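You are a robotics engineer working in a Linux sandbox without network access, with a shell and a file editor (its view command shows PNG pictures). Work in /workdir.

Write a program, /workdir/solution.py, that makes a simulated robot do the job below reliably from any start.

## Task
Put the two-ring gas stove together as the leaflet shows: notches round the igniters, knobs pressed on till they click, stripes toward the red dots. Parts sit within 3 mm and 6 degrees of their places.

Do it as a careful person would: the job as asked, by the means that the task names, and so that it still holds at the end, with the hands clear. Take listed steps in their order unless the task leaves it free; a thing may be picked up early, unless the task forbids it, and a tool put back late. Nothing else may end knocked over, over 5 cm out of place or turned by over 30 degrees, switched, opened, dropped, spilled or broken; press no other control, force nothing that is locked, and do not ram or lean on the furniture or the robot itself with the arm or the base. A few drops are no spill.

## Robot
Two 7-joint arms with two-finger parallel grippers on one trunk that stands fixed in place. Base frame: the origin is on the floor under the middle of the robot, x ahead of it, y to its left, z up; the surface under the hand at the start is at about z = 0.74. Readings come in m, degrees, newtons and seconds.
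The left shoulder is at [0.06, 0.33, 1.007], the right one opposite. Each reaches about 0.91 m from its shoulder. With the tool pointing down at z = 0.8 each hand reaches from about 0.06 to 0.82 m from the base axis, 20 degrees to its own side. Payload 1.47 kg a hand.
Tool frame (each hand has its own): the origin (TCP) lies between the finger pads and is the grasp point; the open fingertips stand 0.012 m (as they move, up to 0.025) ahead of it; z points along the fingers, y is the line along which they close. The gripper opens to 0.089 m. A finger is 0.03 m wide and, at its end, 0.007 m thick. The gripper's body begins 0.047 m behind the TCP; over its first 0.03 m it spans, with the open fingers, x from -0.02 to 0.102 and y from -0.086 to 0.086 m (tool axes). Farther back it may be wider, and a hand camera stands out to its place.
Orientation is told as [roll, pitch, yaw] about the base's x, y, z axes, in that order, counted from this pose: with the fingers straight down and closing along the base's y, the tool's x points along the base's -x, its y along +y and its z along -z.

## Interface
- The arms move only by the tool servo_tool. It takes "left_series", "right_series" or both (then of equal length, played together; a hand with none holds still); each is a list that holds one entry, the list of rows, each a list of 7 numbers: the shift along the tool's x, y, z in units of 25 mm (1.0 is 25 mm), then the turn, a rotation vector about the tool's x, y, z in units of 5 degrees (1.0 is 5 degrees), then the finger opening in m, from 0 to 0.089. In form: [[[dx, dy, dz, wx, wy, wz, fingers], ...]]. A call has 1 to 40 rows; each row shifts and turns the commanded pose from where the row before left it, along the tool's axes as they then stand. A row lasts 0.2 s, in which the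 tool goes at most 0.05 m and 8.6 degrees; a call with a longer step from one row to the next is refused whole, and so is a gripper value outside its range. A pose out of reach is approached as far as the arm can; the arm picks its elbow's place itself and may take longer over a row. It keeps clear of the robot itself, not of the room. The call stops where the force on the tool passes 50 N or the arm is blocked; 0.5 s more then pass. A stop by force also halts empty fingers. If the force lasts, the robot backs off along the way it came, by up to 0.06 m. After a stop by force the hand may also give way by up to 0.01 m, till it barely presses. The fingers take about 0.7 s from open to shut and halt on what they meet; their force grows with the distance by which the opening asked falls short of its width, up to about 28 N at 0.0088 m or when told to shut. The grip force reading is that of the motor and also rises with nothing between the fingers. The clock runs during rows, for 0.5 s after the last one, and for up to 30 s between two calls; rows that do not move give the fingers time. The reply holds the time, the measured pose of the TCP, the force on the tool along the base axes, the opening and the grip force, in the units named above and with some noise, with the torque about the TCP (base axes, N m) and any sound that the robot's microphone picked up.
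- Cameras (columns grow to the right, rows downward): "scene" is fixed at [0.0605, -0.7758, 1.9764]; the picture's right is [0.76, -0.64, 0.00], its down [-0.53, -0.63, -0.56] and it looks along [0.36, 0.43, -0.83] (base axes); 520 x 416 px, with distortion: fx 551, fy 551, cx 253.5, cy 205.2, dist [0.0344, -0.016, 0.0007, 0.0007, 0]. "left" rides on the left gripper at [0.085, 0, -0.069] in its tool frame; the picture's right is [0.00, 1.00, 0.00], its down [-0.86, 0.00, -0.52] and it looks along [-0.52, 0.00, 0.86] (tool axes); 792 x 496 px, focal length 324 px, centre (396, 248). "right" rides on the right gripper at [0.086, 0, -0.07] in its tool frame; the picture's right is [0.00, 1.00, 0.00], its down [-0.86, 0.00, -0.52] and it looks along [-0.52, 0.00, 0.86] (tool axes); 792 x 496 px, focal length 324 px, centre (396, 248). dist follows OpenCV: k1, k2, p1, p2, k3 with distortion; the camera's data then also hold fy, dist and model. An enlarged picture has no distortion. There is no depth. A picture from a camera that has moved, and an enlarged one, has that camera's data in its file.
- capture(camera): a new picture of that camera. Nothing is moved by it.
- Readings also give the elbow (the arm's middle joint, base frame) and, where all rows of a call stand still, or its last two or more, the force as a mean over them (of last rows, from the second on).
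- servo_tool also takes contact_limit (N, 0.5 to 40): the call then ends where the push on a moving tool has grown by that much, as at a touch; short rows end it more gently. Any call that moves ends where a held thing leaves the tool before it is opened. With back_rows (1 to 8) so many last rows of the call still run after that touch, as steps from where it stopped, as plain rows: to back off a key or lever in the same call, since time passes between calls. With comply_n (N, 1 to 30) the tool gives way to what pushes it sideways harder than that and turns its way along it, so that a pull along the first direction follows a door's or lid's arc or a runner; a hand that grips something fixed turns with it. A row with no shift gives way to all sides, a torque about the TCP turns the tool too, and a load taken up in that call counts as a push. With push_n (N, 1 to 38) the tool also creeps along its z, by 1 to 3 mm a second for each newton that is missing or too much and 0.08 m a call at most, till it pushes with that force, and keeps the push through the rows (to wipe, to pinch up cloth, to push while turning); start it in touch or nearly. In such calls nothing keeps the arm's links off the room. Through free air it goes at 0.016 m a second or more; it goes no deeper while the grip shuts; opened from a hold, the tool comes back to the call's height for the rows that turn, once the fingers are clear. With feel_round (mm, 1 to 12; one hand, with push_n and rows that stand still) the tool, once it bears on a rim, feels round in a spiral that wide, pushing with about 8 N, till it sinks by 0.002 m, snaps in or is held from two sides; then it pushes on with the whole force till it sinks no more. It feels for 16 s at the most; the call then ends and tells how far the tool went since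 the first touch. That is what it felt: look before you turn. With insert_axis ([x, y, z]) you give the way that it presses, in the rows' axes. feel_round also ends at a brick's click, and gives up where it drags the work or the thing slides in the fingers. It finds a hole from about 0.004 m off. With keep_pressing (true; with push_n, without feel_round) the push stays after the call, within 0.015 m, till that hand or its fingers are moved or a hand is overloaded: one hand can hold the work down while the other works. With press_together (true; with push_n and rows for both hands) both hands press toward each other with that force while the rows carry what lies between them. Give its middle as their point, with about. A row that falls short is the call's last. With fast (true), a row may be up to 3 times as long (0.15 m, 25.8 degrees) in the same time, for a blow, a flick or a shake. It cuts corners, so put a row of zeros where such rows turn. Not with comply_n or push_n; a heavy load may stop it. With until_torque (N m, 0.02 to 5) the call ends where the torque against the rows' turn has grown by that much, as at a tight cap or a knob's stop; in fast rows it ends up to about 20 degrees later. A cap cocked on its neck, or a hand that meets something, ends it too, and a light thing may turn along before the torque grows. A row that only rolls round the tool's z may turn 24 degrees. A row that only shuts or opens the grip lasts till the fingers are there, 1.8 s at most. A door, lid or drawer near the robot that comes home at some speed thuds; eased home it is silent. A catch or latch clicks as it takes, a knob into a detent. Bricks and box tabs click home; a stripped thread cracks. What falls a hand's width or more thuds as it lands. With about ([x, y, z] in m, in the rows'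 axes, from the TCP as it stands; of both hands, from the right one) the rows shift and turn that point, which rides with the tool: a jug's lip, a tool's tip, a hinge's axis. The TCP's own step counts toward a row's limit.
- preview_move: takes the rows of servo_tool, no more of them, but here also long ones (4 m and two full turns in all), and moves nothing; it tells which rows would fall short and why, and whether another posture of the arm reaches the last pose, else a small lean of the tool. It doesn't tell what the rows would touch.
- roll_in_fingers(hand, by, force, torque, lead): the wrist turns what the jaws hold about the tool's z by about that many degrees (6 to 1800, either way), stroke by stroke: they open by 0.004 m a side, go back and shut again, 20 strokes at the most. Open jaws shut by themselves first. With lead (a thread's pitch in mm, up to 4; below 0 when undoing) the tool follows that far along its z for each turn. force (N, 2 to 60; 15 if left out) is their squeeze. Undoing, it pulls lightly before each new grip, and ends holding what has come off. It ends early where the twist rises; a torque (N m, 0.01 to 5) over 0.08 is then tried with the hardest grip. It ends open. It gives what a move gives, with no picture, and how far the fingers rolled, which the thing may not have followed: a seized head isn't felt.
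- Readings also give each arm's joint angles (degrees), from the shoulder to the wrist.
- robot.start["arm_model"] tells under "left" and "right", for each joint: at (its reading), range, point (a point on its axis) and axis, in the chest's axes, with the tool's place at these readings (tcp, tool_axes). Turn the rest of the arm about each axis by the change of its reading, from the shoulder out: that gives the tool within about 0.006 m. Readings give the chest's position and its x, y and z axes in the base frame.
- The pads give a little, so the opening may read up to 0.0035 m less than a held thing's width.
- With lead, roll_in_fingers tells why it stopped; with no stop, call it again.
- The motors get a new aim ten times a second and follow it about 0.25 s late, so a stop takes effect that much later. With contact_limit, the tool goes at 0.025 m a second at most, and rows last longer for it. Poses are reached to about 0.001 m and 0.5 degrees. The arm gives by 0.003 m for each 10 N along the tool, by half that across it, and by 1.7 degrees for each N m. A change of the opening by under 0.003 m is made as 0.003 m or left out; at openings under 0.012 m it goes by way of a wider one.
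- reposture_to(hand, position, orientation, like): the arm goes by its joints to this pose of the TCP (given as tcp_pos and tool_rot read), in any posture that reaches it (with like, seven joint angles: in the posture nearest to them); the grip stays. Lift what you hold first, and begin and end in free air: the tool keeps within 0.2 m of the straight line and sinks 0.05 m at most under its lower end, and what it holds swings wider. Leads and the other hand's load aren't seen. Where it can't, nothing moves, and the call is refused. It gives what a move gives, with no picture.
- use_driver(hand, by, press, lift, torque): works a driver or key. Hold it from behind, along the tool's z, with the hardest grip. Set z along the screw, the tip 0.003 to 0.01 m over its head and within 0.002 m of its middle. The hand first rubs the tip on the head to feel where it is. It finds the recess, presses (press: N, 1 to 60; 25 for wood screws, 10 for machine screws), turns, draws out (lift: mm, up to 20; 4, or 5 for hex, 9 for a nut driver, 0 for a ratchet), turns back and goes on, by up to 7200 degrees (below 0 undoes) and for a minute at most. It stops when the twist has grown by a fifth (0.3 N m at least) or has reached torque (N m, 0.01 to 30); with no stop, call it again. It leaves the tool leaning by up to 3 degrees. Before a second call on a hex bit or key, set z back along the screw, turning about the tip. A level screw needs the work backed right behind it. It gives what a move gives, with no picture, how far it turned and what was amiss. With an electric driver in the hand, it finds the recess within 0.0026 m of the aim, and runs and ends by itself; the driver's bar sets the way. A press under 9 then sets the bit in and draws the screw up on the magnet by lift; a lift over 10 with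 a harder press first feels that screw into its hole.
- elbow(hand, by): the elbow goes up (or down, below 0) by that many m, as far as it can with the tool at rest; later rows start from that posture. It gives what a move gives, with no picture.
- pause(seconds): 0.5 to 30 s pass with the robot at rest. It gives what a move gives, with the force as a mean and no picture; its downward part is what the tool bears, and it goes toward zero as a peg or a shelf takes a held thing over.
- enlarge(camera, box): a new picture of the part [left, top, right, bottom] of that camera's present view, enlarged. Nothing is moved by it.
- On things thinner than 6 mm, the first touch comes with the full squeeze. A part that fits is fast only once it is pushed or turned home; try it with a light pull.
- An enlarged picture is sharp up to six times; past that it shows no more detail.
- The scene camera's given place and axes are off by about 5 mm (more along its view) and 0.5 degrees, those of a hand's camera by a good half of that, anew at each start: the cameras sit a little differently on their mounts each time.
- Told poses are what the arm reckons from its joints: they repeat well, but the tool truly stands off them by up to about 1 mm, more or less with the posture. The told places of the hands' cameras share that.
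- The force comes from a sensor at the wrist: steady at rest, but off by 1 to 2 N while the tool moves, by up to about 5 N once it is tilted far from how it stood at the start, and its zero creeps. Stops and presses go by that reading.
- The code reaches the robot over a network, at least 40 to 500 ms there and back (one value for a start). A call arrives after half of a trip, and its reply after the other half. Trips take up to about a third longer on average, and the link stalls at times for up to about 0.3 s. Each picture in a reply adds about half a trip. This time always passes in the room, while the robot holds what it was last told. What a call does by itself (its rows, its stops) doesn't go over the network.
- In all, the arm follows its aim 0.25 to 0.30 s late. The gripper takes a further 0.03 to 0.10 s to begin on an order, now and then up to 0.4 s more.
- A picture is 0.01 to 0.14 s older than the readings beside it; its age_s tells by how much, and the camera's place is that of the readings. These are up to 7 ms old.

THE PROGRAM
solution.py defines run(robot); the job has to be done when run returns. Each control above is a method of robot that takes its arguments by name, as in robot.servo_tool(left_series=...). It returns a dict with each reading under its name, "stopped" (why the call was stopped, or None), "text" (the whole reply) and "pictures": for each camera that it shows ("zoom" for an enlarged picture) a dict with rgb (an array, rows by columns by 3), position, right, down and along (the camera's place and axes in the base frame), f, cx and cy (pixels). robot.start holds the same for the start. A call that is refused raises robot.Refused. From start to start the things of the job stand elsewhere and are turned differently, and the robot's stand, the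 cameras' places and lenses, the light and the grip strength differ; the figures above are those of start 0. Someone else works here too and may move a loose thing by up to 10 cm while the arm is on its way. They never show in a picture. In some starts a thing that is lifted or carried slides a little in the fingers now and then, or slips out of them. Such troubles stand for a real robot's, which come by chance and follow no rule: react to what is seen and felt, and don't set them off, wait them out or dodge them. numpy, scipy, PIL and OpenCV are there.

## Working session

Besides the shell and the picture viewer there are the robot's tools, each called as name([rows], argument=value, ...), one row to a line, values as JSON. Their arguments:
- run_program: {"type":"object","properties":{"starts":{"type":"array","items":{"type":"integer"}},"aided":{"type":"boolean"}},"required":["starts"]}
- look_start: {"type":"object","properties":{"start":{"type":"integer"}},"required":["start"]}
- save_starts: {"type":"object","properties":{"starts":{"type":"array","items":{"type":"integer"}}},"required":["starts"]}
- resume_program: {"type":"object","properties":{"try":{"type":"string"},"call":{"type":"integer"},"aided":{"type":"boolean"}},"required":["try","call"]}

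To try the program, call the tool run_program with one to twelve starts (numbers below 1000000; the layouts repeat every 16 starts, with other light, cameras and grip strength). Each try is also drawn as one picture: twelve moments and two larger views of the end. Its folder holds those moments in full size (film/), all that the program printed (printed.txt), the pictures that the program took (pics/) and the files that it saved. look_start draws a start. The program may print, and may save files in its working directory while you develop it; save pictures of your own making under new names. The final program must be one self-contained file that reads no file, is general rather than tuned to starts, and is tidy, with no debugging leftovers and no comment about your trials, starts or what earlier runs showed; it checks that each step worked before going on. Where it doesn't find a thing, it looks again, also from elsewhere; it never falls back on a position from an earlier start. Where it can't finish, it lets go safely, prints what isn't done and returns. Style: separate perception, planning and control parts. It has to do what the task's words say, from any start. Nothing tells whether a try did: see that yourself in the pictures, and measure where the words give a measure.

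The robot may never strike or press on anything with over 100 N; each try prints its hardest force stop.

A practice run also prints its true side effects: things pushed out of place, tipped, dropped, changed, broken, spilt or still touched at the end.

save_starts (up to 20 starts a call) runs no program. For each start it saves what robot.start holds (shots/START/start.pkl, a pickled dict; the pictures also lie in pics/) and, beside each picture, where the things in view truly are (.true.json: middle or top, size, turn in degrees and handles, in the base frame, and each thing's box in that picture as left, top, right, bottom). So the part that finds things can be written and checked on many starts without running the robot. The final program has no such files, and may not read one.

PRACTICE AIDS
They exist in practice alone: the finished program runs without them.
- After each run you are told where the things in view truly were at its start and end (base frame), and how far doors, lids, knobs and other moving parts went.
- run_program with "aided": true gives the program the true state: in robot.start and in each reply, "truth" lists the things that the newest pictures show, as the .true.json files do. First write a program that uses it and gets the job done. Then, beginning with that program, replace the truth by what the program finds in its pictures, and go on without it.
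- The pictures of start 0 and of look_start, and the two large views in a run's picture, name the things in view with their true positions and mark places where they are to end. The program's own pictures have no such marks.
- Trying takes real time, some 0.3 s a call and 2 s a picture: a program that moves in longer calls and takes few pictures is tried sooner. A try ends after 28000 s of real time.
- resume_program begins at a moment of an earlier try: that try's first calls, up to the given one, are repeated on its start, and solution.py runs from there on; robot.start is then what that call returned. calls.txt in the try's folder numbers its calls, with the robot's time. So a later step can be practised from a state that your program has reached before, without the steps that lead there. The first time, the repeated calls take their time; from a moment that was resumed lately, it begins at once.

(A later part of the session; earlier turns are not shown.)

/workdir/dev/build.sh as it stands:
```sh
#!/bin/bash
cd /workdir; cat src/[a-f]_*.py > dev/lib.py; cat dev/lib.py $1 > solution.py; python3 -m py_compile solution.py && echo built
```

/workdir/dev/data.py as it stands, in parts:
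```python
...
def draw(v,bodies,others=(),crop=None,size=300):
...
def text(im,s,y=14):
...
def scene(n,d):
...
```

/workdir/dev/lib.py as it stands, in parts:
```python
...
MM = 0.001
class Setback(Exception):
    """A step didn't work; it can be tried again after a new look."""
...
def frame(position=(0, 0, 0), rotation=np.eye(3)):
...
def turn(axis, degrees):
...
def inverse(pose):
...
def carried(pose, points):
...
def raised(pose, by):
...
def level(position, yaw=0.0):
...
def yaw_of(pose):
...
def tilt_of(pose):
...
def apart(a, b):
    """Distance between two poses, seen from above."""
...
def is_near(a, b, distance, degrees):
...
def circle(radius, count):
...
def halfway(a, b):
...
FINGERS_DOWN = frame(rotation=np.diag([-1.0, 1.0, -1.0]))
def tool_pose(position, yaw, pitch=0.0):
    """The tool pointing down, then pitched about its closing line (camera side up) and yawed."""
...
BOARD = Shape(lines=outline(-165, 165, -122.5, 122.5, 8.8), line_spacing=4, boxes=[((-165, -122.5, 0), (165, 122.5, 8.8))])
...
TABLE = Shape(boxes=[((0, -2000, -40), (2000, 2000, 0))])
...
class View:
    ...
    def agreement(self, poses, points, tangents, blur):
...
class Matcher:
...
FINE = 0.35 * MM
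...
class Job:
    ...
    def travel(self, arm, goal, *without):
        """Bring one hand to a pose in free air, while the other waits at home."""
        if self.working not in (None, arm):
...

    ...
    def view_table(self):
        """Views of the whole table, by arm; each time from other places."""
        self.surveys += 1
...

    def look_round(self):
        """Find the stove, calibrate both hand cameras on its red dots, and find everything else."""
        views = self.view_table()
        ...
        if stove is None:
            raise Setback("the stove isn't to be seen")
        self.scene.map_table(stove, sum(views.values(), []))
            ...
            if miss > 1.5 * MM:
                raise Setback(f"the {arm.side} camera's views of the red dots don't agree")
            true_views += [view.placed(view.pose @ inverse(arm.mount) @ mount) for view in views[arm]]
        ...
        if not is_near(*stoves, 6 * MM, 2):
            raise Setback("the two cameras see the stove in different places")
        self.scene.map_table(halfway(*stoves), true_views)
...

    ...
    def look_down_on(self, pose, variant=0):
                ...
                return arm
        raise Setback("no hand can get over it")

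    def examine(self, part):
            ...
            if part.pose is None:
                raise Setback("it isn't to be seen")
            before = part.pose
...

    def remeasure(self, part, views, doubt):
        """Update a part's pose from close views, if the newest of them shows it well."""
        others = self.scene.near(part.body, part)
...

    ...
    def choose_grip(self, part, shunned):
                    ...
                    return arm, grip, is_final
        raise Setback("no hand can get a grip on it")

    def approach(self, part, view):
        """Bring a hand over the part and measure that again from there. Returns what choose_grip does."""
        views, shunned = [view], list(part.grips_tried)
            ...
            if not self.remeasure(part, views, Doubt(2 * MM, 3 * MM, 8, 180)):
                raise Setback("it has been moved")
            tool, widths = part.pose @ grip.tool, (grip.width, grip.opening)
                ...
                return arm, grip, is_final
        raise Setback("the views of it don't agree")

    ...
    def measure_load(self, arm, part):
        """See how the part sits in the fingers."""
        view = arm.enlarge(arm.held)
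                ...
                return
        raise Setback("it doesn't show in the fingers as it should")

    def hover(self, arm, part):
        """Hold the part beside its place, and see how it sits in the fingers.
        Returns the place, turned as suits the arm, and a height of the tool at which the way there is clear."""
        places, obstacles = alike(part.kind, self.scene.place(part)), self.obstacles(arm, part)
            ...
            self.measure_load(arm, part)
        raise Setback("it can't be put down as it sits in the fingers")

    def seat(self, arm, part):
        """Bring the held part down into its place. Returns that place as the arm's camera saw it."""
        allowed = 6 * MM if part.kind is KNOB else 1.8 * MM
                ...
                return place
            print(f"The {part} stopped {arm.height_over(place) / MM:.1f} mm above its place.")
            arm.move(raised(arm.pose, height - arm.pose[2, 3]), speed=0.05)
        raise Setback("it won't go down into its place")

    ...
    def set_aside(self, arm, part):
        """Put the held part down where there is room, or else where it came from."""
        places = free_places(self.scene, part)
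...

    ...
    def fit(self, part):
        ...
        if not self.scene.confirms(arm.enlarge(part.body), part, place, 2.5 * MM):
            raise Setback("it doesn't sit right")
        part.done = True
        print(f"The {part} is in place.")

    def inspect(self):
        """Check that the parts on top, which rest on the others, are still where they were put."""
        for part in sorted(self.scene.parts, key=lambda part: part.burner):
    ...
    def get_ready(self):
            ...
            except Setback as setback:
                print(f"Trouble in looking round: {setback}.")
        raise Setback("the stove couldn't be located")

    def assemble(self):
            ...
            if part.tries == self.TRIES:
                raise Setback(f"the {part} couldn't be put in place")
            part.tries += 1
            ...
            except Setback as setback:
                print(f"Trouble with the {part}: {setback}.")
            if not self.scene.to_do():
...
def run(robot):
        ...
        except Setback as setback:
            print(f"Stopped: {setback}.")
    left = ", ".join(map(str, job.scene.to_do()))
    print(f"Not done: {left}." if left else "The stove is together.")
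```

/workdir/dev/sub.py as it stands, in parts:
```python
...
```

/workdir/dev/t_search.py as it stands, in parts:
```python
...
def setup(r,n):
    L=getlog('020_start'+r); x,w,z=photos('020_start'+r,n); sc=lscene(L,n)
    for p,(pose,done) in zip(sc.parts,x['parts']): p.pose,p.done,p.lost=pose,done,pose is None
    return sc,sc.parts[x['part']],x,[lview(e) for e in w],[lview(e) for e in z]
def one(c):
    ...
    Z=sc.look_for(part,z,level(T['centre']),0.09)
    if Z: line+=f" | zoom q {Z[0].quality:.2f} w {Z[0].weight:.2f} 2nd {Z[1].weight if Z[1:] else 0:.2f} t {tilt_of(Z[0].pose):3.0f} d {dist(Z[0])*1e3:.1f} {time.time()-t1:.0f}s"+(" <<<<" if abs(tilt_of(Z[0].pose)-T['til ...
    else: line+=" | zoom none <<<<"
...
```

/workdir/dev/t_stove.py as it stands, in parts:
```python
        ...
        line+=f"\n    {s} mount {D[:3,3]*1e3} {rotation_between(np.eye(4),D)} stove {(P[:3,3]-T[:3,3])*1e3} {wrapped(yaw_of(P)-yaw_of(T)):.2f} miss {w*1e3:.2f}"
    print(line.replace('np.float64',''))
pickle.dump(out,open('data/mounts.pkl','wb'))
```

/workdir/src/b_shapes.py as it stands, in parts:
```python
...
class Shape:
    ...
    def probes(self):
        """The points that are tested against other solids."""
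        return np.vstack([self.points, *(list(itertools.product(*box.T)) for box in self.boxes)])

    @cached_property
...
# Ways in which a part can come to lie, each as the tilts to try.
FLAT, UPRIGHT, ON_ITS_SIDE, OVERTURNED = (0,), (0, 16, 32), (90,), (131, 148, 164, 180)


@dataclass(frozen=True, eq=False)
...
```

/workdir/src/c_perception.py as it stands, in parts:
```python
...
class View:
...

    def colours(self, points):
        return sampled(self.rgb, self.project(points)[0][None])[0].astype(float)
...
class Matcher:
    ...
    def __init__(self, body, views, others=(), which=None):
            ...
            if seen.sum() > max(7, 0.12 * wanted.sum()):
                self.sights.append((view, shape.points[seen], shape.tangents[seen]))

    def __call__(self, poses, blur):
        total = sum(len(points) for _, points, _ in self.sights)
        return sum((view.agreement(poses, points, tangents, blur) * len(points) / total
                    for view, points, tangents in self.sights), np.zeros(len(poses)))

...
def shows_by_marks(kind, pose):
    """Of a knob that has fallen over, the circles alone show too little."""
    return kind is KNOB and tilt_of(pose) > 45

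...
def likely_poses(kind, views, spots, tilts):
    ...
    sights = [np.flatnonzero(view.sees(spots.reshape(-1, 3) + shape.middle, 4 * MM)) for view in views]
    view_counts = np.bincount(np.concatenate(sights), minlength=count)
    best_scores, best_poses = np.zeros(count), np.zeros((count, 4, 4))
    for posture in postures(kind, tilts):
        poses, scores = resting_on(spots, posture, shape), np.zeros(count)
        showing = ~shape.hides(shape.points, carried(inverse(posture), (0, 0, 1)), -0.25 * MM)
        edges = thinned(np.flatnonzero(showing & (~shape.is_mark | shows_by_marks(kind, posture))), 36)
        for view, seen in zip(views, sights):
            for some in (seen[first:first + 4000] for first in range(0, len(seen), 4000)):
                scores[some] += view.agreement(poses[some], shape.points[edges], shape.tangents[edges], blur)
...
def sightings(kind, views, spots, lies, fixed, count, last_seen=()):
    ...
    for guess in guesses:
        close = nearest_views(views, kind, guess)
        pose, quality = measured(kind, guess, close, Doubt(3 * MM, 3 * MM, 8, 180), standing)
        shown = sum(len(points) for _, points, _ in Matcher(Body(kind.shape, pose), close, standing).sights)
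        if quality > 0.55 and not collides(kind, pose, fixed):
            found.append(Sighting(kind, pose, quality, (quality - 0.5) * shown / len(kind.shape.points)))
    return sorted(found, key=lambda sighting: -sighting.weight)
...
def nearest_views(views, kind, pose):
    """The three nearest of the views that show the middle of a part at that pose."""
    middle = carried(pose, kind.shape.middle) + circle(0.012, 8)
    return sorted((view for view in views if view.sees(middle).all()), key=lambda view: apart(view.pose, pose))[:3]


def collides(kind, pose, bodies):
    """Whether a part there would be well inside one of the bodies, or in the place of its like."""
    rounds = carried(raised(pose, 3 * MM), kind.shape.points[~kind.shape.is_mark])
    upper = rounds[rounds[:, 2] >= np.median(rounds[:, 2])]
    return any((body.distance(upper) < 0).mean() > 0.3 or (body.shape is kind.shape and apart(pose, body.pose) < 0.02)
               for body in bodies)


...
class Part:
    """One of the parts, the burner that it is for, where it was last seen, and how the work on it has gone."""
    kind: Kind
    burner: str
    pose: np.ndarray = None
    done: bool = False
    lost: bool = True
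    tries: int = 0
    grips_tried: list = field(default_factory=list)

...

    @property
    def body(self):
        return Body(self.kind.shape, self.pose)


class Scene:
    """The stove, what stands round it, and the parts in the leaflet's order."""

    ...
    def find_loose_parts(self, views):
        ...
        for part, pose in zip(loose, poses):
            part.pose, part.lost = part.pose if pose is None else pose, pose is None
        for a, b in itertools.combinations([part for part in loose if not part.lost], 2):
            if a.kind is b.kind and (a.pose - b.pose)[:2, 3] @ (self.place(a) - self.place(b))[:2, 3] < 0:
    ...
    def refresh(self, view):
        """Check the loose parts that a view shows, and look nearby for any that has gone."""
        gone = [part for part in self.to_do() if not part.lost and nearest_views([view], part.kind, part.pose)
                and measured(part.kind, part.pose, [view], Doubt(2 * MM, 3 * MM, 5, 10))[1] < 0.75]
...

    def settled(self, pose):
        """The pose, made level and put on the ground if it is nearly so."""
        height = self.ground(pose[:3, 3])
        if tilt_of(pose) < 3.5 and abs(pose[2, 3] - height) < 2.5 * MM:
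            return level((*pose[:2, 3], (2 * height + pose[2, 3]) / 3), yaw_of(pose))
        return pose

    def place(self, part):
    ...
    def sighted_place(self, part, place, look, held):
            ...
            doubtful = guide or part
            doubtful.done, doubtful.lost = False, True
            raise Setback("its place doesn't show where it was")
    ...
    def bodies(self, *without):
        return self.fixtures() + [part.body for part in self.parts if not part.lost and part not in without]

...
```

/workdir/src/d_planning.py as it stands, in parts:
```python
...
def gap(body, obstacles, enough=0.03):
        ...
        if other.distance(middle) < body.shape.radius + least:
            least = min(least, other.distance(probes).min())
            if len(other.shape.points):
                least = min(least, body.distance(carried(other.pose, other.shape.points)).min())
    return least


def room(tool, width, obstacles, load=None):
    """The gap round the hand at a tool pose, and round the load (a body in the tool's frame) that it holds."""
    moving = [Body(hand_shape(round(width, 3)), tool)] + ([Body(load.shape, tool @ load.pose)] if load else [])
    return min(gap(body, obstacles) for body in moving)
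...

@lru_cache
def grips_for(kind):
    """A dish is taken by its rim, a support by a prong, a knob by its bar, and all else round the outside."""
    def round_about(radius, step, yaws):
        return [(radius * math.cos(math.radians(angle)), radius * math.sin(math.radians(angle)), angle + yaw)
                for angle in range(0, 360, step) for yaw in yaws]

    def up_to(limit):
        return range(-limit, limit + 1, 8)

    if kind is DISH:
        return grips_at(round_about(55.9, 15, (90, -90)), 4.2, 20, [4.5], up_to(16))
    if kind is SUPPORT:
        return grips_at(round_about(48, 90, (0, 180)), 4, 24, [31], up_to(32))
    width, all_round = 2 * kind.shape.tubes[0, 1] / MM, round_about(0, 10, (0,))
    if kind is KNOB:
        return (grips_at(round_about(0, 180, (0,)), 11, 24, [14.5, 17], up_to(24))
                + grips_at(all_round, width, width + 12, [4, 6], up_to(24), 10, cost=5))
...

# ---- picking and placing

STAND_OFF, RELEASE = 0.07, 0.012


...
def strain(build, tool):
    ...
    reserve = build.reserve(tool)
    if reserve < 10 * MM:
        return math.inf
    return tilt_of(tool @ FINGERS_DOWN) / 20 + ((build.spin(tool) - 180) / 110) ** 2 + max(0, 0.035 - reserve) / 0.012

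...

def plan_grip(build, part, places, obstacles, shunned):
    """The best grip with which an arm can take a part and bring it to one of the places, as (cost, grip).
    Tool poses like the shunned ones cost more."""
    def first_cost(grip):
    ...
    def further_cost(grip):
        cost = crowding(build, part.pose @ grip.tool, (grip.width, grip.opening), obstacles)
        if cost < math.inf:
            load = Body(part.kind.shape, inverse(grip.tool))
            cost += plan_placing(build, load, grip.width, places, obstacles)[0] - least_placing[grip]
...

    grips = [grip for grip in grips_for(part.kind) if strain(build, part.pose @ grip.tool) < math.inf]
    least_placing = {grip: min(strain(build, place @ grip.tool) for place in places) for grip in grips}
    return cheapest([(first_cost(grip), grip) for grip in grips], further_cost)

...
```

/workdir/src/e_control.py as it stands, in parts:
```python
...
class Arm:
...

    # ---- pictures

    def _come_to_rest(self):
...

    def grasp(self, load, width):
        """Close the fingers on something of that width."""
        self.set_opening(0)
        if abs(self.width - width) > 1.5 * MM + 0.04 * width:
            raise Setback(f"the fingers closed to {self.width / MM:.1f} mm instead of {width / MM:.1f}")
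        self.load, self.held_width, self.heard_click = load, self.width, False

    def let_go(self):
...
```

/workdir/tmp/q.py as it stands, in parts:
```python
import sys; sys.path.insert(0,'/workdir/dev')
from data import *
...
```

```bash
cd /workdir; cat > tmp/e.py <<'E'
import sys,re; sys.path.insert(0,'/workdir/dev')
from sub import sub
sub('src/b_shapes.py',
("""        return np.vstack([self.points, *(list(itertools.product(*box.T)) for box in self.boxes)])
""","""        return np.vstack([self.points, *(list(itertools.product(*np.linspace(*box, 3).T)) for box in self.boxes)])

    @cached_property
    def filling(self):
        \"\"\"Points spread evenly through the solids.\"\"\"
        points = np.random.default_rng(0).uniform(self.probes.min(0), self.probes.max(0), (4000, 3))
        return points[self.distance(points) < 0][:200]
"""))
sub('src/c_perception.py',
("""    rounds = carried(raised(pose, 3 * MM), kind.shape.points[~kind.shape.is_mark])
    upper = rounds[rounds[:, 2] >= np.median(rounds[:, 2])]
    return any((body.distance(upper) < 0).mean() > 0.3 or (body.shape is kind.shape and apart(pose, body.pose) < 0.02)
               for body in bodies)
""","""    shape, pose = kind.shape, raised(pose, 3 * MM)
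    rounds, filling = carried(pose, shape.points[~shape.is_mark]), carried(pose, shape.filling)
    upper = rounds[rounds[:, 2] >= np.median(rounds[:, 2])]
    near = [body for body in bodies if body.distance(carried(pose, shape.middle)) < shape.radius]
    return (any((body.distance(upper) < 0).mean() > 0.3 for body in near)
            or any(body.shape is shape and apart(pose, body.pose) < 0.02 for body in near)
            or sum((body.distance(filling) < 0).mean() for body in near if len(body.shape.tubes)) > 0.2)
"""),
('''    """One of the parts, the burner that it is for, where it was last seen, and how the work on it has gone."""
    kind: Kind
    burner: str
    pose: np.ndarray = None
    done: bool = False
    lost: bool = True
    tries: int = 0
''','''    """One of the parts, the burner that it is for, where it last was, and how the work on it has gone.
    It is located while it is known to lie there."""
    kind: Kind
    burner: str
    pose: np.ndarray = None
    located: bool = False
    done: bool = False
    tries: int = 0
    vain_searches: int = 0
'''),
("part.pose, part.lost = part.pose if pose is None else pose, pose is None","part.pose, part.located = part.pose if pose is None else pose, pose is not None"),
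("[part for part in loose if not part.lost], 2)","[part for part in loose if part.located], 2)"),
("if not part.lost and nearest_views","if part.located and nearest_views"),
("doubtful.done, doubtful.lost = False, True","doubtful.done = doubtful.located = False"),
("if not part.lost and part not in without","if part.located and part not in without"),
('''    def settled(self, pose):
        """The pose, made level and put on the ground if it is nearly so."""
        height = self.ground(pose[:3, 3])
        if tilt_of(pose) < 3.5 and abs(pose[2, 3] - height) < 2.5 * MM:
            return level((*pose[:2, 3], (2 * height + pose[2, 3]) / 3), yaw_of(pose))
        return pose
''','''    def settled(self, kind, pose):
        """The pose, made level and put on the ground if it is nearly so, and lifted out of the ground."""
        height = self.ground(pose[:3, 3])
        if tilt_of(pose) < 3.5 and abs(pose[2, 3] - height) < 2.5 * MM:
            return level((*pose[:2, 3], (2 * height + pose[2, 3]) / 3), yaw_of(pose))
        points = carried(pose, kind.shape.points)
        depth = (self.ground(points) - points[:, 2]).max()
        return raised(pose, depth / 2) if tilt_of(pose) > TIPPED and 0 < depth < 4 * MM else pose
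'''),
("return kind is KNOB and tilt_of(pose) > 45","return kind is KNOB and tilt_of(pose) > TIPPED"),
)
sub('src/b_shapes.py',("""FLAT, UPRIGHT, ON_ITS_SIDE, OVERTURNED = (0,), (0, 16, 32), (90,), (131, 148, 164, 180)
""","""FLAT, UPRIGHT, ON_ITS_SIDE, OVERTURNED = (0,), (0, 16, 32), (90,), (131, 148, 164, 180)
TIPPED = 55.0
"""))
sub('src/d_planning.py',
("""            least = min(least, other.distance(probes).min())
            if len(other.shape.points):
                least = min(least, body.distance(carried(other.pose, other.shape.points)).min())
""","""            least = min(least, other.distance(probes).min(), body.distance(carried(other.pose, other.shape.probes)).min())
"""),
("""

# ---- picking and placing
""",'''

@lru_cache
def turning_grips(kind):
    """Grips round the outside, from the side or from below, which leave a part's top free for the other hand."""
    _, radius, low, high = kind.shape.tubes[0, :4]
    grips = []
    for yaw, pitch, depth in itertools.product(range(0, 360, 10), range(60, 301, 8), (-1, 1.6, 5)):
        touch = (0, 0, (low + high) / 2 - 8 * MM * abs(math.sin(math.radians(pitch))))
        tool = tool_pose(touch, yaw, pitch) @ frame((0, 0, depth * MM - finger_tip(2 * radius)))
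        grips += [Grip(tool, 2 * radius, 2 * radius + spare * MM, cost + abs(pitch - 180) / 60 + (5 - depth) / 2)
                  for spare, cost in ((14, 0), (7, 2))]
    return grips


# ---- picking and placing
'''),
('''def plan_grip(build, part, places, obstacles, shunned):
    """The best grip with which an arm can take a part and bring it to one of the places, as (cost, grip).
    Tool poses like the shunned ones cost more."""''','''def plan_grip(build, part, grips, places, obstacles, shunned):
    """The best of the grips with which an arm can take a part and, if there are places, bring it to one of them,
    as (cost, grip). Tool poses like the shunned ones cost more."""'''),
("""        if cost < math.inf:
            load = Body(part.kind.shape, inverse(grip.tool))""","""        if cost < math.inf and places:
            load = Body(part.kind.shape, inverse(grip.tool))"""),
("""    grips = [grip for grip in grips_for(part.kind) if strain(build, part.pose @ grip.tool) < math.inf]
    least_placing = {grip: min(strain(build, place @ grip.tool) for place in places) for grip in grips}
""","""    grips = [grip for grip in grips if strain(build, part.pose @ grip.tool) < math.inf]
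    least_placing = {grip: min((strain(build, place @ grip.tool) for place in places), default=0) for grip in grips}
"""),
("""    if reserve < 10 * MM:
        return math.inf
""","""    if reserve < 10 * MM or tilt_of(tool @ FINGERS_DOWN) > 60:
        return math.inf
"""),
)
open('/workdir/src/d_planning.py','a').write('''# ---- handing over

def hand_at(tool, width):
    return Body(hand_shape(round(width, 3)), tool)


def meeting_cost(build, tool, widths, obstacles):
    """What it costs to have things close to the hand where it meets the other one; infinite if it can't."""
    if any(build.joints_for(pose) is None for pose in (tool, backed_off(tool))):
        return math.inf
    least = min(room(tool, width, obstacles) for width in widths)
    return max(0, 6 - least / MM) + abs(build.joints_for(tool)[6]) / 100 if least > MM else math.inf


def plan_taking(build, kind, pose, obstacles):
    """The best grip with which an arm can take a part that is held out at that pose, as (cost, grip)."""
    straight = [grip for grip in grips_for(kind) if tilt_of(grip.tool @ FINGERS_DOWN) < 1]
    return cheapest([(grip.cost, grip) for grip in straight],
                    lambda grip: meeting_cost(build, pose @ grip.tool, (grip.width, grip.opening), obstacles))


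def plan_offering(giver, taker, kind, load, width, obstacles):
    """The best tool pose at which one arm holds out its load with the top toward the other, as (cost, pose)."""
    def further_cost(tool):
        if room(tool, width, obstacles, load) < 0.025 or meeting_cost(giver, tool, [width], []) == math.inf:
            return math.inf
        hands = [hand_at(tool, width), hand_at(tool, width + RELEASE)]
        return plan_taking(taker, kind, tool @ load.pose, obstacles + hands)[0]

    options = []
    for height, lean, spin in itertools.product((0.92, 0.96, 1.0), (90, 60), range(15, 360, 30)):
        tool = frame((0.56, 0, height)) @ turn("x", lean * giver.outward) @ turn("z", spin) @ inverse(load.pose)
        joints = giver.joints_for(tool)
        if joints is not None:
            options.append((50 * (height - 0.92) + (abs(joints[4]) + abs(joints[6])) / 100, tool))
    return cheapest(options, further_cost)


''')
sub('src/d_planning.py',('''def hand_at(tool, width):
    return Body(hand_shape(round(width, 3)), tool)


''',''),('''def room(tool, width''','''def hand_at(tool, width):
    return Body(hand_shape(round(width, 3)), tool)


def room(tool, width'''),("moving = [Body(hand_shape(round(width, 3)), tool)] +","moving = [hand_at(tool, width)] +"))
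sub('src/e_control.py',('''    # ---- pictures
''','''    @property
    def bodies(self):
        """The hand and what it holds."""
        return [hand_at(self.pose, self.width)] + ([self.held] if self.holds else [])

    # ---- pictures
'''),
('''    def grasp(self, load, width):
        """Close the fingers on something of that width."""
        self.set_opening(0)
        if abs(self.width - width) > 1.5 * MM + 0.04 * width:
            raise Setback(f"the fingers closed to {self.width / MM:.1f} mm instead of {width / MM:.1f}")
        self.load, self.held_width, self.heard_click = load, self.width, False
''','''    def grasp(self, body, grip):
        """Feel in from the stand-off pose of a grip, and close the fingers on the body."""
        tool = body.pose @ grip.tool
        if not self.feel_to(backed_off(tool, 0.045), backed_off(tool, 0.012)):
            self.feel_to(tool, speed=0.015)
        if math.dist(self.pose[:3, 3], tool[:3, 3]) > 2.5 * MM:
            raise Setback("the fingers met something on the way in")
        too_deep = (inverse(tool) @ self.pose)[2, 3]
        self.set_opening(0)
        if abs(self.width - grip.width) > 1.5 * MM + 0.04 * grip.width:
            raise Setback(f"the fingers closed to {self.width / MM:.1f} mm instead of {grip.width / MM:.1f}")
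        self.load = Body(body.shape, inverse(grip.tool @ frame((0, 0, too_deep))))
        self.held_width, self.heard_click = self.width, False
'''))
E
python3 tmp/e.py; tail -c 300 src/c_perception.py | cat -A | tail -4; grep -n -B3 -A3 "handing over" src/d_planning.py
cat > src/f_job.py <<'E'
# ======================================================================================
# The job
# ======================================================================================

class Job:
    TRIES, SEARCHES = 12, 3
    GOOD_MATCH = 0.75

    def __init__(self, robot):
        self.arms = [Arm(robot, side) for side in ("left", "right")]
        self.scene, self.surveys, self.in_hand = Scene(), 0, None

    # ---- getting about

    def other(self, arm):
        return self.arms[arm is self.arms[0]]

    def arms_by_nearness(self, pose):
        return sorted(self.arms, key=lambda arm: math.dist(arm.build.shoulder[:2], pose[:2, 3]))

    def obstacles(self, arm, *without):
        """What is in an arm's way while the other one waits at home."""
        return self.scene.bodies(*without) + [hand_at(home_pose(self.other(arm).build), OPEN)]

    def surroundings(self, arm):
        """What is in an arm's way now."""
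        return self.scene.bodies() + self.other(arm).bodies

    def go(self, arm, goal):
        for pose in route(arm.build, arm.joints, arm.pose, goal, arm.width, self.surroundings(arm), arm.load):
            arm.reposture(pose)

    def park(self, *arms):
        for arm in arms or self.arms:
            if not is_near(arm.pose, home_pose(arm.build), 0.01, 5):
                self.go(arm, home_pose(arm.build))

    def travel(self, arm, goal):
        """Bring one hand to a pose in free air, while the other waits at home."""
        self.park(self.other(arm))
        self.go(arm, goal)

    # ---- looking

    def view_from(self, arm, pose, body=None):
        """A view from a tool pose, past open fingers; enlarged, if a body is given."""
        self.travel(arm, pose)
        if arm.opening < OPEN:
            arm.set_opening(OPEN)
        return arm.enlarge(body) if body else arm.capture()

    def view_table(self):
        """Views of the whole table, by arm; each time from other places."""
        self.surveys += 1
        return {arm: [self.view_from(arm, pose) for pose in survey_poses(arm.build, arm.mount, self.surveys - 1)]
                for arm in self.arms}

    def views_round(self, pose, body=None):
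        """Views of the ground under a pose, or of a body there, from several sides; none if it is out of reach."""
        point = np.r_[pose[:2, 3], self.scene.ground(pose[:3, 3])]
        for arm in self.arms_by_nearness(pose):
            tools = poses_round(arm.build, arm.mount, point, self.obstacles(arm))
            if tools:
                return [self.view_from(arm, tool, body) for tool in tools]
        return []

    def look_down_on(self, pose, variant=0):
        for arm in self.arms_by_nearness(pose):
            tool = look_pose(arm.build, arm.mount, pose[:3, 3], arm.width, self.obstacles(arm), variant)
            if tool is not None:
                self.travel(arm, tool)
                return arm
        raise Setback("no hand can get over it")

    def look_round(self):
        """Find the stove, calibrate both hand cameras on its red dots, and find everything else."""
        views = self.view_table()
        stove = find_stove(sum(views.values(), []))
        if stove is None:
            raise Setback("the stove isn't to be seen")
        self.scene.map_table(stove, sum(views.values(), []))
        stoves, true_views = [], []
        for arm in reversed(self.arms):
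            poses = calibration_poses(arm.build, arm.lens, stove, self.obstacles(arm))
            mount, pose, miss = calibrated([self.view_from(arm, pose) for pose in poses] + views[arm], arm.mount, stove)
            if miss > 1.5 * MM:
                raise Setback(f"the {arm.side} camera's views of the red dots don't agree")
            true_views += [view.placed(view.pose @ inverse(arm.mount) @ mount) for view in views[arm]]
            arm.lens = arm.lens.placed(mount)
            stoves.append(pose)
        if not is_near(*stoves, 6 * MM, 2):
            raise Setback("the two cameras see the stove in different places")
        self.scene.map_table(halfway(*stoves), true_views)
        self.scene.find_loose_parts(true_views)

    def survey(self):
        """Look the whole table over anew. Returns the views."""
        views = sum(self.view_table().values(), [])
        known, seen = self.scene.stove, find_stove(views)
        shifted = seen is not None and np.abs(carried(seen, DOTS) - carried(known, DOTS))[:, :2].max() > 3 * MM
        self.scene.map_table(level((*seen[:2, 3], known[2, 3]), yaw_of(seen)) if shifted else known, views)
        self.scene.find_loose_parts(views)
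        return views

    # ---- finding a part

    def remeasure(self, part, views, doubt):
        """Update a part's pose from close views, if the newest of them shows it well."""
        others = self.scene.near(part.body, part)
        pose = measured(part.kind, part.pose, views, doubt, others)[0]
        if (measured(part.kind, pose, views[-1:], Doubt(MM, MM, 1, 1), others)[1] < self.GOOD_MATCH
                or collides(part.kind, pose, self.scene.bodies(part))):
            return False
        part.pose = self.scene.settled(part.kind, pose)
        return True

    def glance_at(self, part):
        """Measure a part that lies about flat from above. Returns the views; none if it isn't there."""
        before, arm = part.pose, self.look_down_on(part.pose, part.tries - 1)
        self.scene.refresh(arm.capture())
        if apart(before, part.pose) > 0.03:
            arm = self.look_down_on(part.pose)
        views = [arm.enlarge(part.body)]
        return views if self.remeasure(part, views, Doubt(3 * MM, 3 * MM, 10, 180)) and tilt_of(part.pose) < 15 else []

    def guesses(self, part):
        """Poses in which a part may lie: first round where it last was, then anywhere on the table."""
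        views = [] if part.pose is None or part.tries % 5 == 0 else self.views_round(part.pose)
        if views:
            self.scene.refresh(views[-1])
            yield from (sighting.pose for sighting in self.scene.look_for(part, views, part.pose, 0.16)[:2])
        views = self.survey()
        if part.located:
            part.located = False
            yield part.pose
        yield from (sighting.pose for sighting in self.scene.look_for(part, views)[:4])

    def search(self, part):
        """Find a part that has been moved, or has fallen any way up. Returns close views of it."""
        part.located = False
        for guess in self.guesses(part):
            views = self.views_round(guess, Body(part.kind.shape, guess))
            for sighting in self.scene.look_for(part, views, guess, 0.09) if views else ():
                if sighting.quality > self.GOOD_MATCH and apart(sighting.pose, guess) < 0.03:
                    part.pose, part.located = self.scene.settled(part.kind, sighting.pose), True
                    return views
        part.vain_searches += 1
        raise Setback("it isn't to be seen")

    # ---- picking

    def choose_grip(self, part, shunned):
        """An arm, a grip, and the step for which it is meant: bringing the part to its place or, failing that,
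        to a handier spot or to the other hand."""
        plans = [(self.install, grips_for, lambda: alike(part.kind, self.scene.place(part))),
                 (self.set_aside, grips_for, lambda: free_places(self.scene, part)),
                 (self.turn_over, turning_grips, list)]
        for step, grips, places in plans if tilt_of(part.pose) < TIPPED else plans[-1:]:
            for arm in self.arms_by_nearness(part.pose):
                cost, grip = plan_grip(arm.build, part, grips(part.kind), places(), self.obstacles(arm, part), shunned)
                if cost < math.inf:
                    return arm, grip, step
        raise Setback("no hand can get a grip on it")

    def approach(self, part, views):
        """Bring a hand over the part and measure that again from there. Returns what choose_grip does."""
        shunned = list(part.grips_tried)
        for _ in range(3):
            arm, grip, step = self.choose_grip(part, shunned)
            planned = part.pose @ grip.tool
            part.grips_tried = shunned + [planned]
            self.travel(arm, backed_off(planned))
            arm.set_opening(grip.opening)
            views = views + [arm.enlarge(part.body)]
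            if not self.remeasure(part, views, Doubt(2 * MM, 3 * MM, 8, 180)):
                raise Setback("it has been moved")
            tool, widths = part.pose @ grip.tool, (grip.width, grip.opening)
            if is_near(tool, planned, 0.01, 8) and crowding(arm.build, tool, widths, self.obstacles(arm, part)) < math.inf:
                return arm, grip, step
        raise Setback("the views of it don't agree")

    def pick(self, arm, part, grip):
        arm.grasp(part.body, grip)
        self.in_hand, part.located = part, False
        arm.move(raised(arm.pose, 0.01), raised(arm.pose, STAND_OFF), speed=0.07)

    def measure_load(self, arm, part):
        """See how the part sits in the fingers."""
        view = arm.enlarge(arm.held)
        for doubt in (Doubt(1.5 * MM, 2 * MM, 3, 3), Doubt(4 * MM, 5 * MM, 12, 10), Doubt(7 * MM, 8 * MM, 25, 180)):
            pose, match = measured(part.kind, arm.held.pose, [view], doubt)
            if match > self.GOOD_MATCH:
                arm.load = Body(part.kind.shape, inverse(arm.pose) @ pose)
                return
        raise Setback("it doesn't show in the fingers as it should")

    def turn_over(self, giver, part):
        """Pass the held part to the other hand, which takes it from its top and sets it down upright."""
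        taker = self.other(giver)
        tool = plan_offering(giver.build, taker.build, part.kind, giver.load, giver.width, self.scene.bodies())[1]
        if tool is None:
            raise Setback("it can't be held out to the other hand")
        self.travel(giver, tool)
        self.measure_load(giver, part)
        hands = [hand_at(giver.pose, giver.width), hand_at(giver.pose, giver.width + RELEASE)]
        grip = plan_taking(taker.build, part.kind, giver.held.pose, self.scene.bodies() + hands)[1]
        if grip is None:
            raise Setback("the other hand can't get a grip on it")
        self.go(taker, backed_off(giver.held.pose @ grip.tool))
        taker.set_opening(grip.opening)
        self.measure_load(giver, part)
        taker.grasp(giver.held, grip)
        giver.let_go()
        self.set_aside(taker, part)

    # ---- placing

    def hover(self, arm, part):
        """Hold the part beside its place, and see how it sits in the fingers.
        Returns the place, turned as suits the arm, and a height of the tool at which the way there is clear."""
        places, obstacles = alike(part.kind, self.scene.place(part)), self.obstacles(arm)
        for attempt in range(4):
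            cost, place = plan_placing(arm.build, arm.load, arm.width, places, obstacles)
            if cost == math.inf:
                break
            pose = hover_pose(arm.build, place @ inverse(arm.load.pose), arm.width, arm.load, obstacles)
            if attempt and is_near(pose, arm.pose, 0.03, 20):
                return place, max(pose[2, 3], arm.pose[2, 3])
            self.travel(arm, pose)
            self.measure_load(arm, part)
        raise Setback("it can't be put down as it sits in the fingers")

    def seat(self, arm, part):
        """Bring the held part down into its place. Returns that place as the arm's camera saw it."""
        allowed = 6 * MM if part.kind is KNOB else 1.8 * MM
        for _ in range(3):
            place, height = self.hover(arm, part)
            place = self.scene.sighted_place(part, place, arm.enlarge, arm.held)
            arm.lower(place, height, part.kind.sink)
            if allowed < arm.height_over(place):
                self.measure_load(arm, part)
            if allowed < arm.height_over(place) < part.kind.sink + 2 * MM:
                arm.feel_round()
            if arm.height_over(place) <= allowed:
                return place
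            print(f"The {part} stopped {arm.height_over(place) / MM:.1f} mm above its place.")
            arm.move(raised(arm.pose, height - arm.pose[2, 3]), speed=0.05)
        raise Setback("it won't go down into its place")

    def release(self, arm):
        part, self.in_hand = self.in_hand, None
        part.pose, part.located = arm.held.pose, arm.holds
        arm.let_go()

    def install(self, arm, part):
        """Put the held part in its place, and see that it sits there."""
        place = self.seat(arm, part)
        if part.kind is KNOB:
            arm.press_home()
        self.release(arm)
        if not self.scene.confirms(arm.enlarge(part.body), part, place, 2.5 * MM):
            raise Setback("it doesn't sit right")
        part.done = True
        print(f"The {part} is in place.")

    def set_aside(self, arm, part):
        """Put the held part down where there is room, or else where it came from."""
        place = plan_placing(arm.build, arm.load, arm.width, free_places(self.scene, part), self.obstacles(arm))[1]
        place = part.pose if place is None else place
        self.travel(arm, raised(place @ inverse(arm.load.pose), STAND_OFF))
        arm.lower(place, arm.pose[2, 3], 0.01)
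        self.release(arm)

    def free_hands(self):
        """Get the empty hands away from things, and put down what is still held."""
        for arm in sorted(self.arms, key=lambda arm: arm.holds):
            if arm.holds:
                try:
                    arm.move(raised(arm.pose, max(0, self.scene.stove[2, 3] + 0.1 - arm.pose[2, 3])), speed=0.05)
                    self.set_aside(arm, self.in_hand)
                except Setback as setback:
                    print(f"The part couldn't be set aside: {setback}.")
            if arm.holds:
                arm.push_down(arm.pose[2, 3] - self.scene.table_map.height, speed=0.015)
            if arm.load:
                self.release(arm)
            elif room(arm.pose, arm.width, self.surroundings(arm)) < TRAVEL_ROOM:
                arm.let_go()

    # ---- the steps

    def fit(self, part, after_trouble):
        """Take a part up, and bring it to its place or a step nearer to that."""
        self.free_hands()
        views = self.glance_at(part) if part.located and not after_trouble else []
        arm, grip, step = self.approach(part, views or self.search(part))
        self.pick(arm, part, grip)
        step(arm, part)

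    def inspect(self):
        """Check that the parts on top, which rest on the others, are still where they were put."""
        for part in sorted(self.scene.parts, key=lambda part: part.burner):
            if part.kind in (LIDS[part.burner], SUPPORT, KNOB):
                views = (self.look_down_on(part.pose, variant).enlarge(part.body) for variant in range(2))
                part.done = any(self.scene.confirms(view, part, part.pose, 2.5 * MM) for view in views)

    def get_ready(self):
        for arm in reversed(self.arms):
            arm.reposture(home_pose(arm.build))
        for _ in range(4):
            try:
                return self.look_round()
            except Setback as setback:
                print(f"Trouble in looking round: {setback}.")
        raise Setback("the stove couldn't be located")

    def assemble(self):
        self.get_ready()
        after_trouble = False
        while self.scene.to_do():
            part = self.scene.to_do()[0]
            if part.tries == self.TRIES or part.vain_searches == self.SEARCHES:
                raise Setback(f"the {part} couldn't be put in place")
            part.tries += 1
            try:
                self.fit(part, after_trouble)
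                if not self.scene.to_do():
                    self.inspect()
                after_trouble = False
            except Setback as setback:
                print(f"Trouble with the {part}: {setback}.")
                after_trouble = True


def run(robot):
    job = Job(robot)
    for step in (job.assemble, job.free_hands, job.park):
        try:
            step()
        except Setback as setback:
            print(f"Stopped: {setback}.")
    left = ", ".join(map(str, job.scene.to_do()))
    print(f"Not done: {left}." if left else "The stove is together.")
E
dev/build.sh
```

```text
        grid[..., 2] = self.relief(bodies, grid)$
        return grid$
$
$
347-    return [level(spots[np.where(flat, merit, -np.inf).argmax()], yaw) for yaw in range(0, 360, 30)]
348-
349-
350:# ---- handing over
351-
352-def meeting_cost(build, tool, widths, obstacles):
353-    """What it costs to have things close to the hand where it meets the other one; infinite if it can't."""
built
```

```bash
cd /workdir; sed -i 's/p.pose,p.done,p.lost=pose,done,pose is None/p.pose,p.done,p.located=pose,done,pose is not None/' dev/t_search.py dev/logs.py; cat > tmp/q.py <<'E'
import sys; sys.path.insert(0,'/workdir/dev')
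from t_search import *
def f(c):
    cv2.setNumThreads(1)
    sc,part,x,w,z=setup(*c); T=x['truth']; out=[]
    S=sc.look_for(part,w,x['fell_from'],0.16)
    for s in S:
        if np.linalg.norm(carried(s.pose,part.kind.shape.middle)-T['centre'])>0.009 and s.quality>0.75:
            close=nearest_views(w,part.kind,s.pose); b=Body(part.kind.shape,s.pose)
            st=[o for o in sc.bodies(part) if o.shape not in (TABLE,BOARD)]
            m=Matcher(b,w,st)
            per=[round(float(v.agreement(s.pose[None],p,t,FINE)[0])/part.kind.usual_match,1) for v,p,t in m.sights]
            im=draw(close[0] if close else w[0],[b],st,crop=b,size=200)
            text(im,f"{c[0]}:{c[1]} {part.kind.name[-10:]} t{tilt_of(s.pose):.0f}"); text(im,f"q{s.quality:.2f} w{s.weight:.2f} n{len(close)}",28); text(im,f"{per} {[len(p) for _,p,_ in m.sights]}",42)
            out.append((s.weight,im))
    return out
from multiprocessing import Pool
cs=[c for c in cases() if f'{c[0]}:{c[1]}' in '52:183 52:242 55:287 56:284 52:820 52:853 53:759 53:792 56:680 52:615 52:328 53:387 56:517 55:394 52:80'.split()]
with Pool(2) as p: R=sorted(sum(p.map(f,cs,1),[]),key=lambda r:-r[0])
ims=[r[1] for r in R[:28]]; print(len(R))
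while len(ims)%7: ims.append(np.zeros_like(ims[0]))
cv2.imwrite('/workdir/v.png',np.vstack([np.hstack(ims[i:i+7]) for i in range(0,len(ims),7)])[...,::-1])
E
export OMP_NUM_THREADS=1 OPENBLAS_NUM_THREADS=1; time python3 tmp/q.py
```

```text
38
real	1m54.145s
user	3m22.632s
sys	0m1.960s
```

View /workdir/v.png

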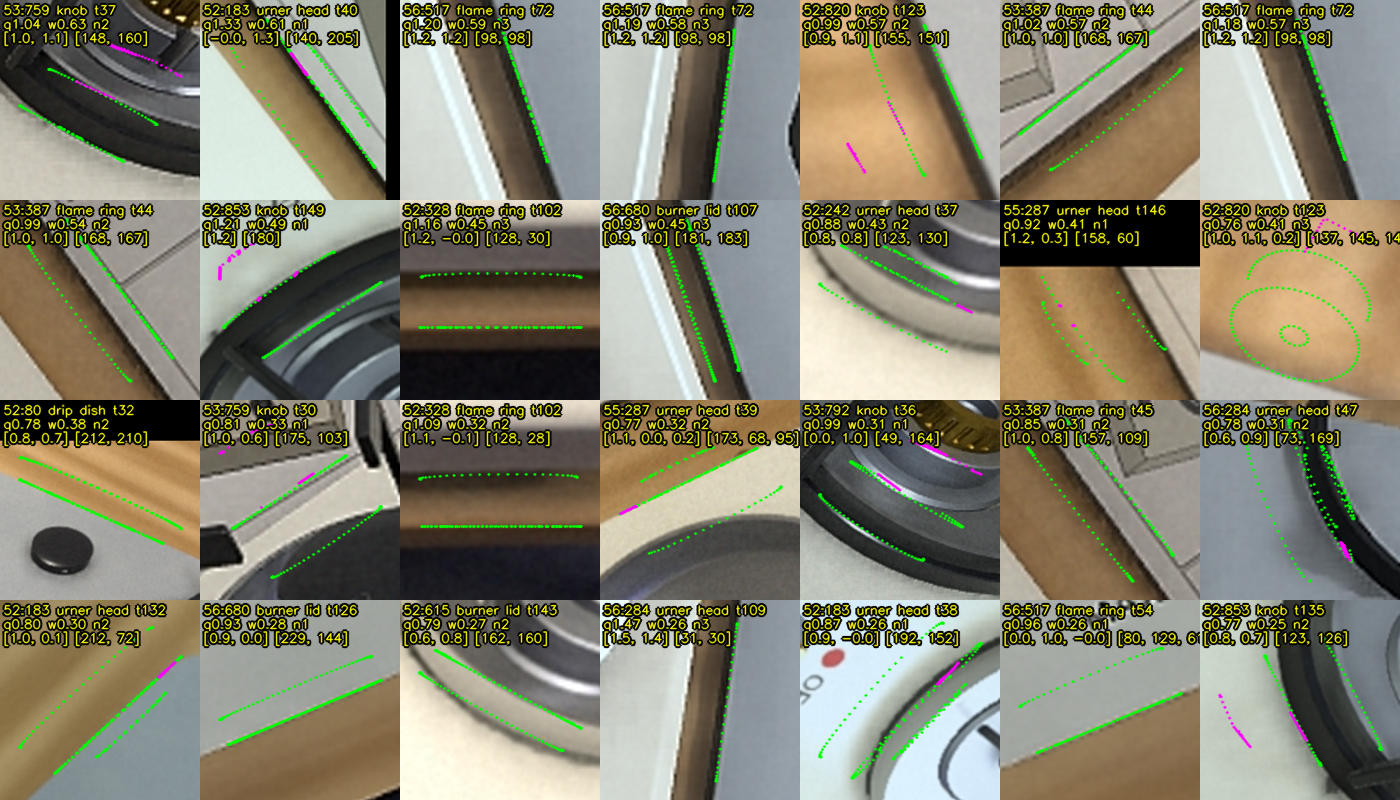

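```bash
cd /workdir; cat > tmp/e.py <<'E'
import sys,re; sys.path.insert(0,'/workdir/dev')
from sub import sub
sub('src/c_perception.py',
('''    def colours(self, points):''','''    def faces(self, poses):
        """Whether a round thing at each pose is seen other than edge-on, when it would match any straight edge."""
        rays = poses[..., :3, 3] - self.pose[:3, 3]
        return np.abs((rays * poses[..., :3, 2]).sum(-1)) > 0.3 * np.linalg.norm(rays, axis=-1)

    def colours(self, points):'''),
('''    view_counts = np.bincount(np.concatenate(sights), minlength=count)
''',''),
('''        poses, scores = resting_on(spots, posture, shape), np.zeros(count)
''','''        poses, scores, view_counts = resting_on(spots, posture, shape), np.zeros(count), np.zeros(count)
'''),
('''        for view, seen in zip(views, sights):
''','''        for view, sight in zip(views, sights):
            seen = sight[view.faces(poses[sight])]
            view_counts[seen] += 1
'''),
('''        close = nearest_views(views, kind, guess)
        pose, quality = measured(kind, guess, close, Doubt(3 * MM, 3 * MM, 8, 180), standing)
        shown = sum(len(points) for _, points, _ in Matcher(Body(kind.shape, pose), close, standing).sights)
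''','''        pose = measured(kind, guess, nearest_views(views, kind, guess), Doubt(3 * MM, 3 * MM, 8, 180), standing)[0]
        matcher = Matcher(Body(kind.shape, pose), nearest_views(views, kind, pose), standing)
        quality = matcher(pose[None], FINE)[0] / kind.usual_match
'''),
("(quality - 0.5) * shown / len(kind.shape.points)","(quality - 0.5) * matcher.shown / len(kind.shape.points)"),
('''                self.sights.append((view, shape.points[seen], shape.tangents[seen]))

    def __call__(self, poses, blur):
        total = sum(len(points) for _, points, _ in self.sights)
        return sum((view.agreement(poses, points, tangents, blur) * len(points) / total
''','''                self.sights.append((view, shape.points[seen], shape.tangents[seen]))
        self.shown = sum(len(points) for _, points, _ in self.sights)

    def __call__(self, poses, blur):
        return sum((view.agreement(poses, points, tangents, blur) * len(points) / self.shown
'''),
('''    """The three nearest of the views that show the middle of a part at that pose."""
    middle = carried(pose, kind.shape.middle) + circle(0.012, 8)
    return sorted((view for view in views if view.sees(middle).all()), key=lambda view: apart(view.pose, pose))[:3]
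''','''    """The three nearest of the views that face a part at that pose and show its middle."""
    middle = carried(pose, kind.shape.middle) + circle(0.012, 8)
    showing = [view for view in views if view.faces(pose) and view.sees(middle).all()]
    return sorted(showing, key=lambda view: apart(view.pose, pose))[:3]
'''))
sub('dev/t_search.py',("    if Z: line","    Z=[s for s in Z if s.quality>0.75 and apart(s.pose,level(T['centre']))<0.03]\n    if Z: line"),(" 2nd {Z[1].weight if Z[1:] else 0:.2f}",""))
E
python3 tmp/e.py; dev/build.sh; export OMP_NUM_THREADS=1 OPENBLAS_NUM_THREADS=1; time python3 dev/t_search.py | sed 's/np.float64//g'
```

```text
built
52:80   drip dish          tilt   0 away  88 | rank  0 w 0.98 t   0 wrong [] 3s | zoom q 0.95 w 1.27 t   0 d 1.3 1s
54:79   drip dish          tilt  21 away  92 | rank  0 w 0.69 t  21 wrong [] 3s | zoom q 0.87 w 0.99 t  21 d 0.9 1s
56:79   drip dish          tilt  10 away  82 | rank  0 w 1.29 t  10 wrong [] 3s | zoom q 0.99 w 1.41 t  10 d 0.9 1s
52:183  large burner head  tilt  13 away  74 | rank  0 w 1.31 t  11 wrong [] 11s | zoom q 1.34 w 1.98 t  12 d 0.4 3s
52:242  small burner head  tilt 180 away  79 | rank  0 w 0.49 t 179 wrong [((0.09), (0.6), 145)] 9s | zoom q 1.40 w 0.91 t 180 d 0.4 4s
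53:283  small burner head  tilt  18 away  74 | rank  0 w 1.25 t  18 wrong [] 12s | zoom q 1.30 w 1.94 t  18 d 0.6 5s
54:384  small burner head  tilt 180 away  66 | rank  0 w 0.39 t  13 wrong [((0.15), (0.9), 78), ((0.03), (0.6), 88)] 11s | zoom q 1.42 w 0.89 t 180 d 1.4 5s
55:229  large burner head  tilt  15 away  33 | rank  0 w 1.29 t  15 wrong [((0.09), (0.7), 98), ((0.08), (0.6), 175)] 14s | zoom q 1.34 w 1.99 t  15 d 1.4 5s
55:287  small burner head  tilt   0 away  44 | rank  0 w 1.23 t   1 wrong [((0.14), (0.8), 113), ((0.07), (0.7), 144)] 13s | zoom q 1.33 w 2.02 t   0 d 0.8 3s
56:198  large burner head  tilt  19 away  52 | rank  0 w 1.38 t  19 wrong [] 12s | zoom q 1.33 w 2.00 t  19 d 0.6 6s
56:284  small burner head  tilt  26 away  65 | rank  0 w 1.32 t  25 wrong [((0.08), (0.7), 92), ((0.03), (0.6), 148)] 12s | zoom q 1.33 w 2.03 t  25 d 0.5 5s
56:322  small burner head  tilt  21 away   6 | rank  0 w 0.99 t  21 wrong [((0.21), (0.8), 165), ((0.06), (0.7), 87)] 11s | zoom q 1.29 w 1.88 t  21 d 0.4 4s
52:820  knob               tilt 131 away  54 | rank  0 w 0.53 t 132 wrong [] 21s | zoom q 1.47 w 1.05 t 131 d 0.4 5s
52:853  knob               tilt   0 away  77 | rank  0 w 1.02 t   0 wrong [] 18s | zoom q 1.43 w 1.96 t   1 d 0.4 3s
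52:885  knob               tilt   0 away  83 | rank  0 w 1.21 t   1 wrong [((0.15), (0.7), 18), ((0.04), (0.6), 133)] 19s | zoom q 1.35 w 1.80 t   0 d 0.7 4s
53:759  knob               tilt 131 away  51 | rank  0 w 0.62 t 131 wrong [((0.16), (0.8), 95), ((0.09), (0.7), 95)] 17s | zoom q 1.39 w 1.01 t 132 d 0.8 5s
53:792  knob               tilt   0 away  37 | rank  3 w 0.05 t  82 wrong [((0.16), (0.8), 178), ((0.07), (0.7), 123)] 16s | zoom q 1.21 w 1.33 t   1 d 0.9 3s
53:826  knob               tilt 131 away 139 | rank  0 w 0.48 t 137 wrong [((0.06), (0.6), 97), ((0.05), (0.6), 106)] 20s | zoom q 1.18 w 0.68 t 132 d 1.3 8s
55:905  knob               tilt 180 away 115 | rank  0 w 0.76 t 178 wrong [((0.14), (0.7), 89)] 21s | zoom q 1.44 w 1.44 t 180 d 1.1 7s
56:999  knob               tilt 131 away 187 | rank -1              wrong [((0.19), (1.0), 122), ((0.12), (0.8), 135)] 17s | zoom q 1.36 w 0.45 t 130 d 0.7 3s
52:451  large burner lid   tilt  13 away  36 | rank  0 w 0.39 t  14 wrong [((0.15), (0.7), 68)] 8s | zoom q 1.05 w 0.64 t  13 d 1.2 3s
52:579  small burner lid   tilt  16 away  57 | rank  0 w 0.40 t  16 wrong [((0.23), (0.7), 5), ((0.03), (0.6), 80)] 7s | zoom q 1.10 w 0.71 t  16 d 0.5 2s
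52:615  small burner lid   tilt  26 away  29 | rank  0 w 0.36 t  26 wrong [((0.08), (0.6), 7)] 8s | zoom q 1.06 w 0.67 t  26 d 0.2 2s
53:563  large burner lid   tilt   0 away 110 | rank  0 w 0.60 t   0 wrong [((0.07), (0.7), 19)] 8s | zoom q 1.13 w 0.74 t   0 d 0.9 2s
53:651  small burner lid   tilt 180 away 118 | rank  0 w 0.76 t 177 wrong [((0.07), (0.7), 90), ((0.05), (0.6), 65)] 8s | zoom q 1.00 w 1.17 t 180 d 0.4 2s
55:579  large burner lid   tilt   4 away  51 | rank  0 w 0.33 t   4 wrong [((0.02), (0.6), 42)] 9s | zoom q 0.92 w 0.46 t   4 d 1.7 3s
55:611  large burner lid   tilt  13 away  22 | rank  0 w 0.37 t  13 wrong [] 9s | zoom q 0.96 w 0.54 t  13 d 2.1 3s
55:657  small burner lid   tilt   0 away  94 | rank  0 w 0.25 t   4 wrong [] 8s | zoom q 0.97 w 0.28 t   1 d 0.5 3s
56:576  large burner lid   tilt 160 away 104 | rank -1              wrong [] 6s | zoom q 1.05 w 0.29 t  18 d 1.6 2s <<<<
56:680  small burner lid   tilt  25 away  63 | rank  0 w 0.47 t  26 wrong [((0.13), (0.7), 133), ((0.11), (0.8), 63)] 6s | zoom q 1.13 w 0.75 t  25 d 0.6 2s
52:295  large flame ring   tilt 167 away 156 | rank  0 w 0.95 t  14 wrong [] 4s | zoom q 1.20 w 1.64 t  13 d 0.5 2s
52:328  small flame ring   tilt  26 away  45 | rank  0 w 0.59 t  26 wrong [] 4s | zoom q 1.18 w 1.54 t  26 d 0.5 1s
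53:387  large flame ring   tilt  17 away  42 | rank  0 w 0.75 t  18 wrong [] 4s | zoom q 1.20 w 1.59 t  18 d 0.4 2s
53:450  small flame ring   tilt   5 away  37 | rank  0 w 1.08 t   6 wrong [] 4s | zoom q 1.20 w 1.65 t   5 d 0.3 1s
53:484  small flame ring   tilt   5 away  37 | rank  0 w 1.13 t   5 wrong [] 4s | zoom q 1.18 w 1.62 t   5 d 0.9 1s
54:437  large flame ring   tilt   6 away  40 | rank  0 w 0.82 t   6 wrong [] 4s | zoom q 1.18 w 1.62 t   6 d 0.5 1s
55:394  large flame ring   tilt  20 away  52 | rank  0 w 0.96 t  21 wrong [((0.05), (0.6), 106)] 5s | zoom q 1.21 w 1.67 t  21 d 0.9 2s
55:470  large flame ring   tilt  23 away  47 | rank  0 w 0.89 t  24 wrong [] 5s | zoom q 1.17 w 1.60 t  23 d 1.1 1s
55:503  small flame ring   tilt  31 away  36 | rank  0 w 0.65 t  31 wrong [] 4s | zoom q 1.18 w 1.53 t  31 d 0.9 1s
56:517  small flame ring   tilt   5 away  39 | rank  0 w 1.10 t   6 wrong [] 3s | zoom q 1.23 w 1.73 t   5 d 0.3 1s
52:704  pan support        tilt   6 away 301 | rank -1              wrong [((0.96), (1.0), 7)] 6s | zoom none <<<<
55:716  pan support        tilt  30 away 116 | rank  0 w 0.47 t  30 wrong [] 5s | zoom q 0.83 w 0.39 t  30 d 1.7 4s
56:713  pan support        tilt   8 away  97 | rank  0 w 1.17 t   8 wrong [] 3s | zoom q 1.08 w 1.16 t   8 d 0.7 2s
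real	4m30.829s
user	8m28.655s
sys	0m1.662s
```

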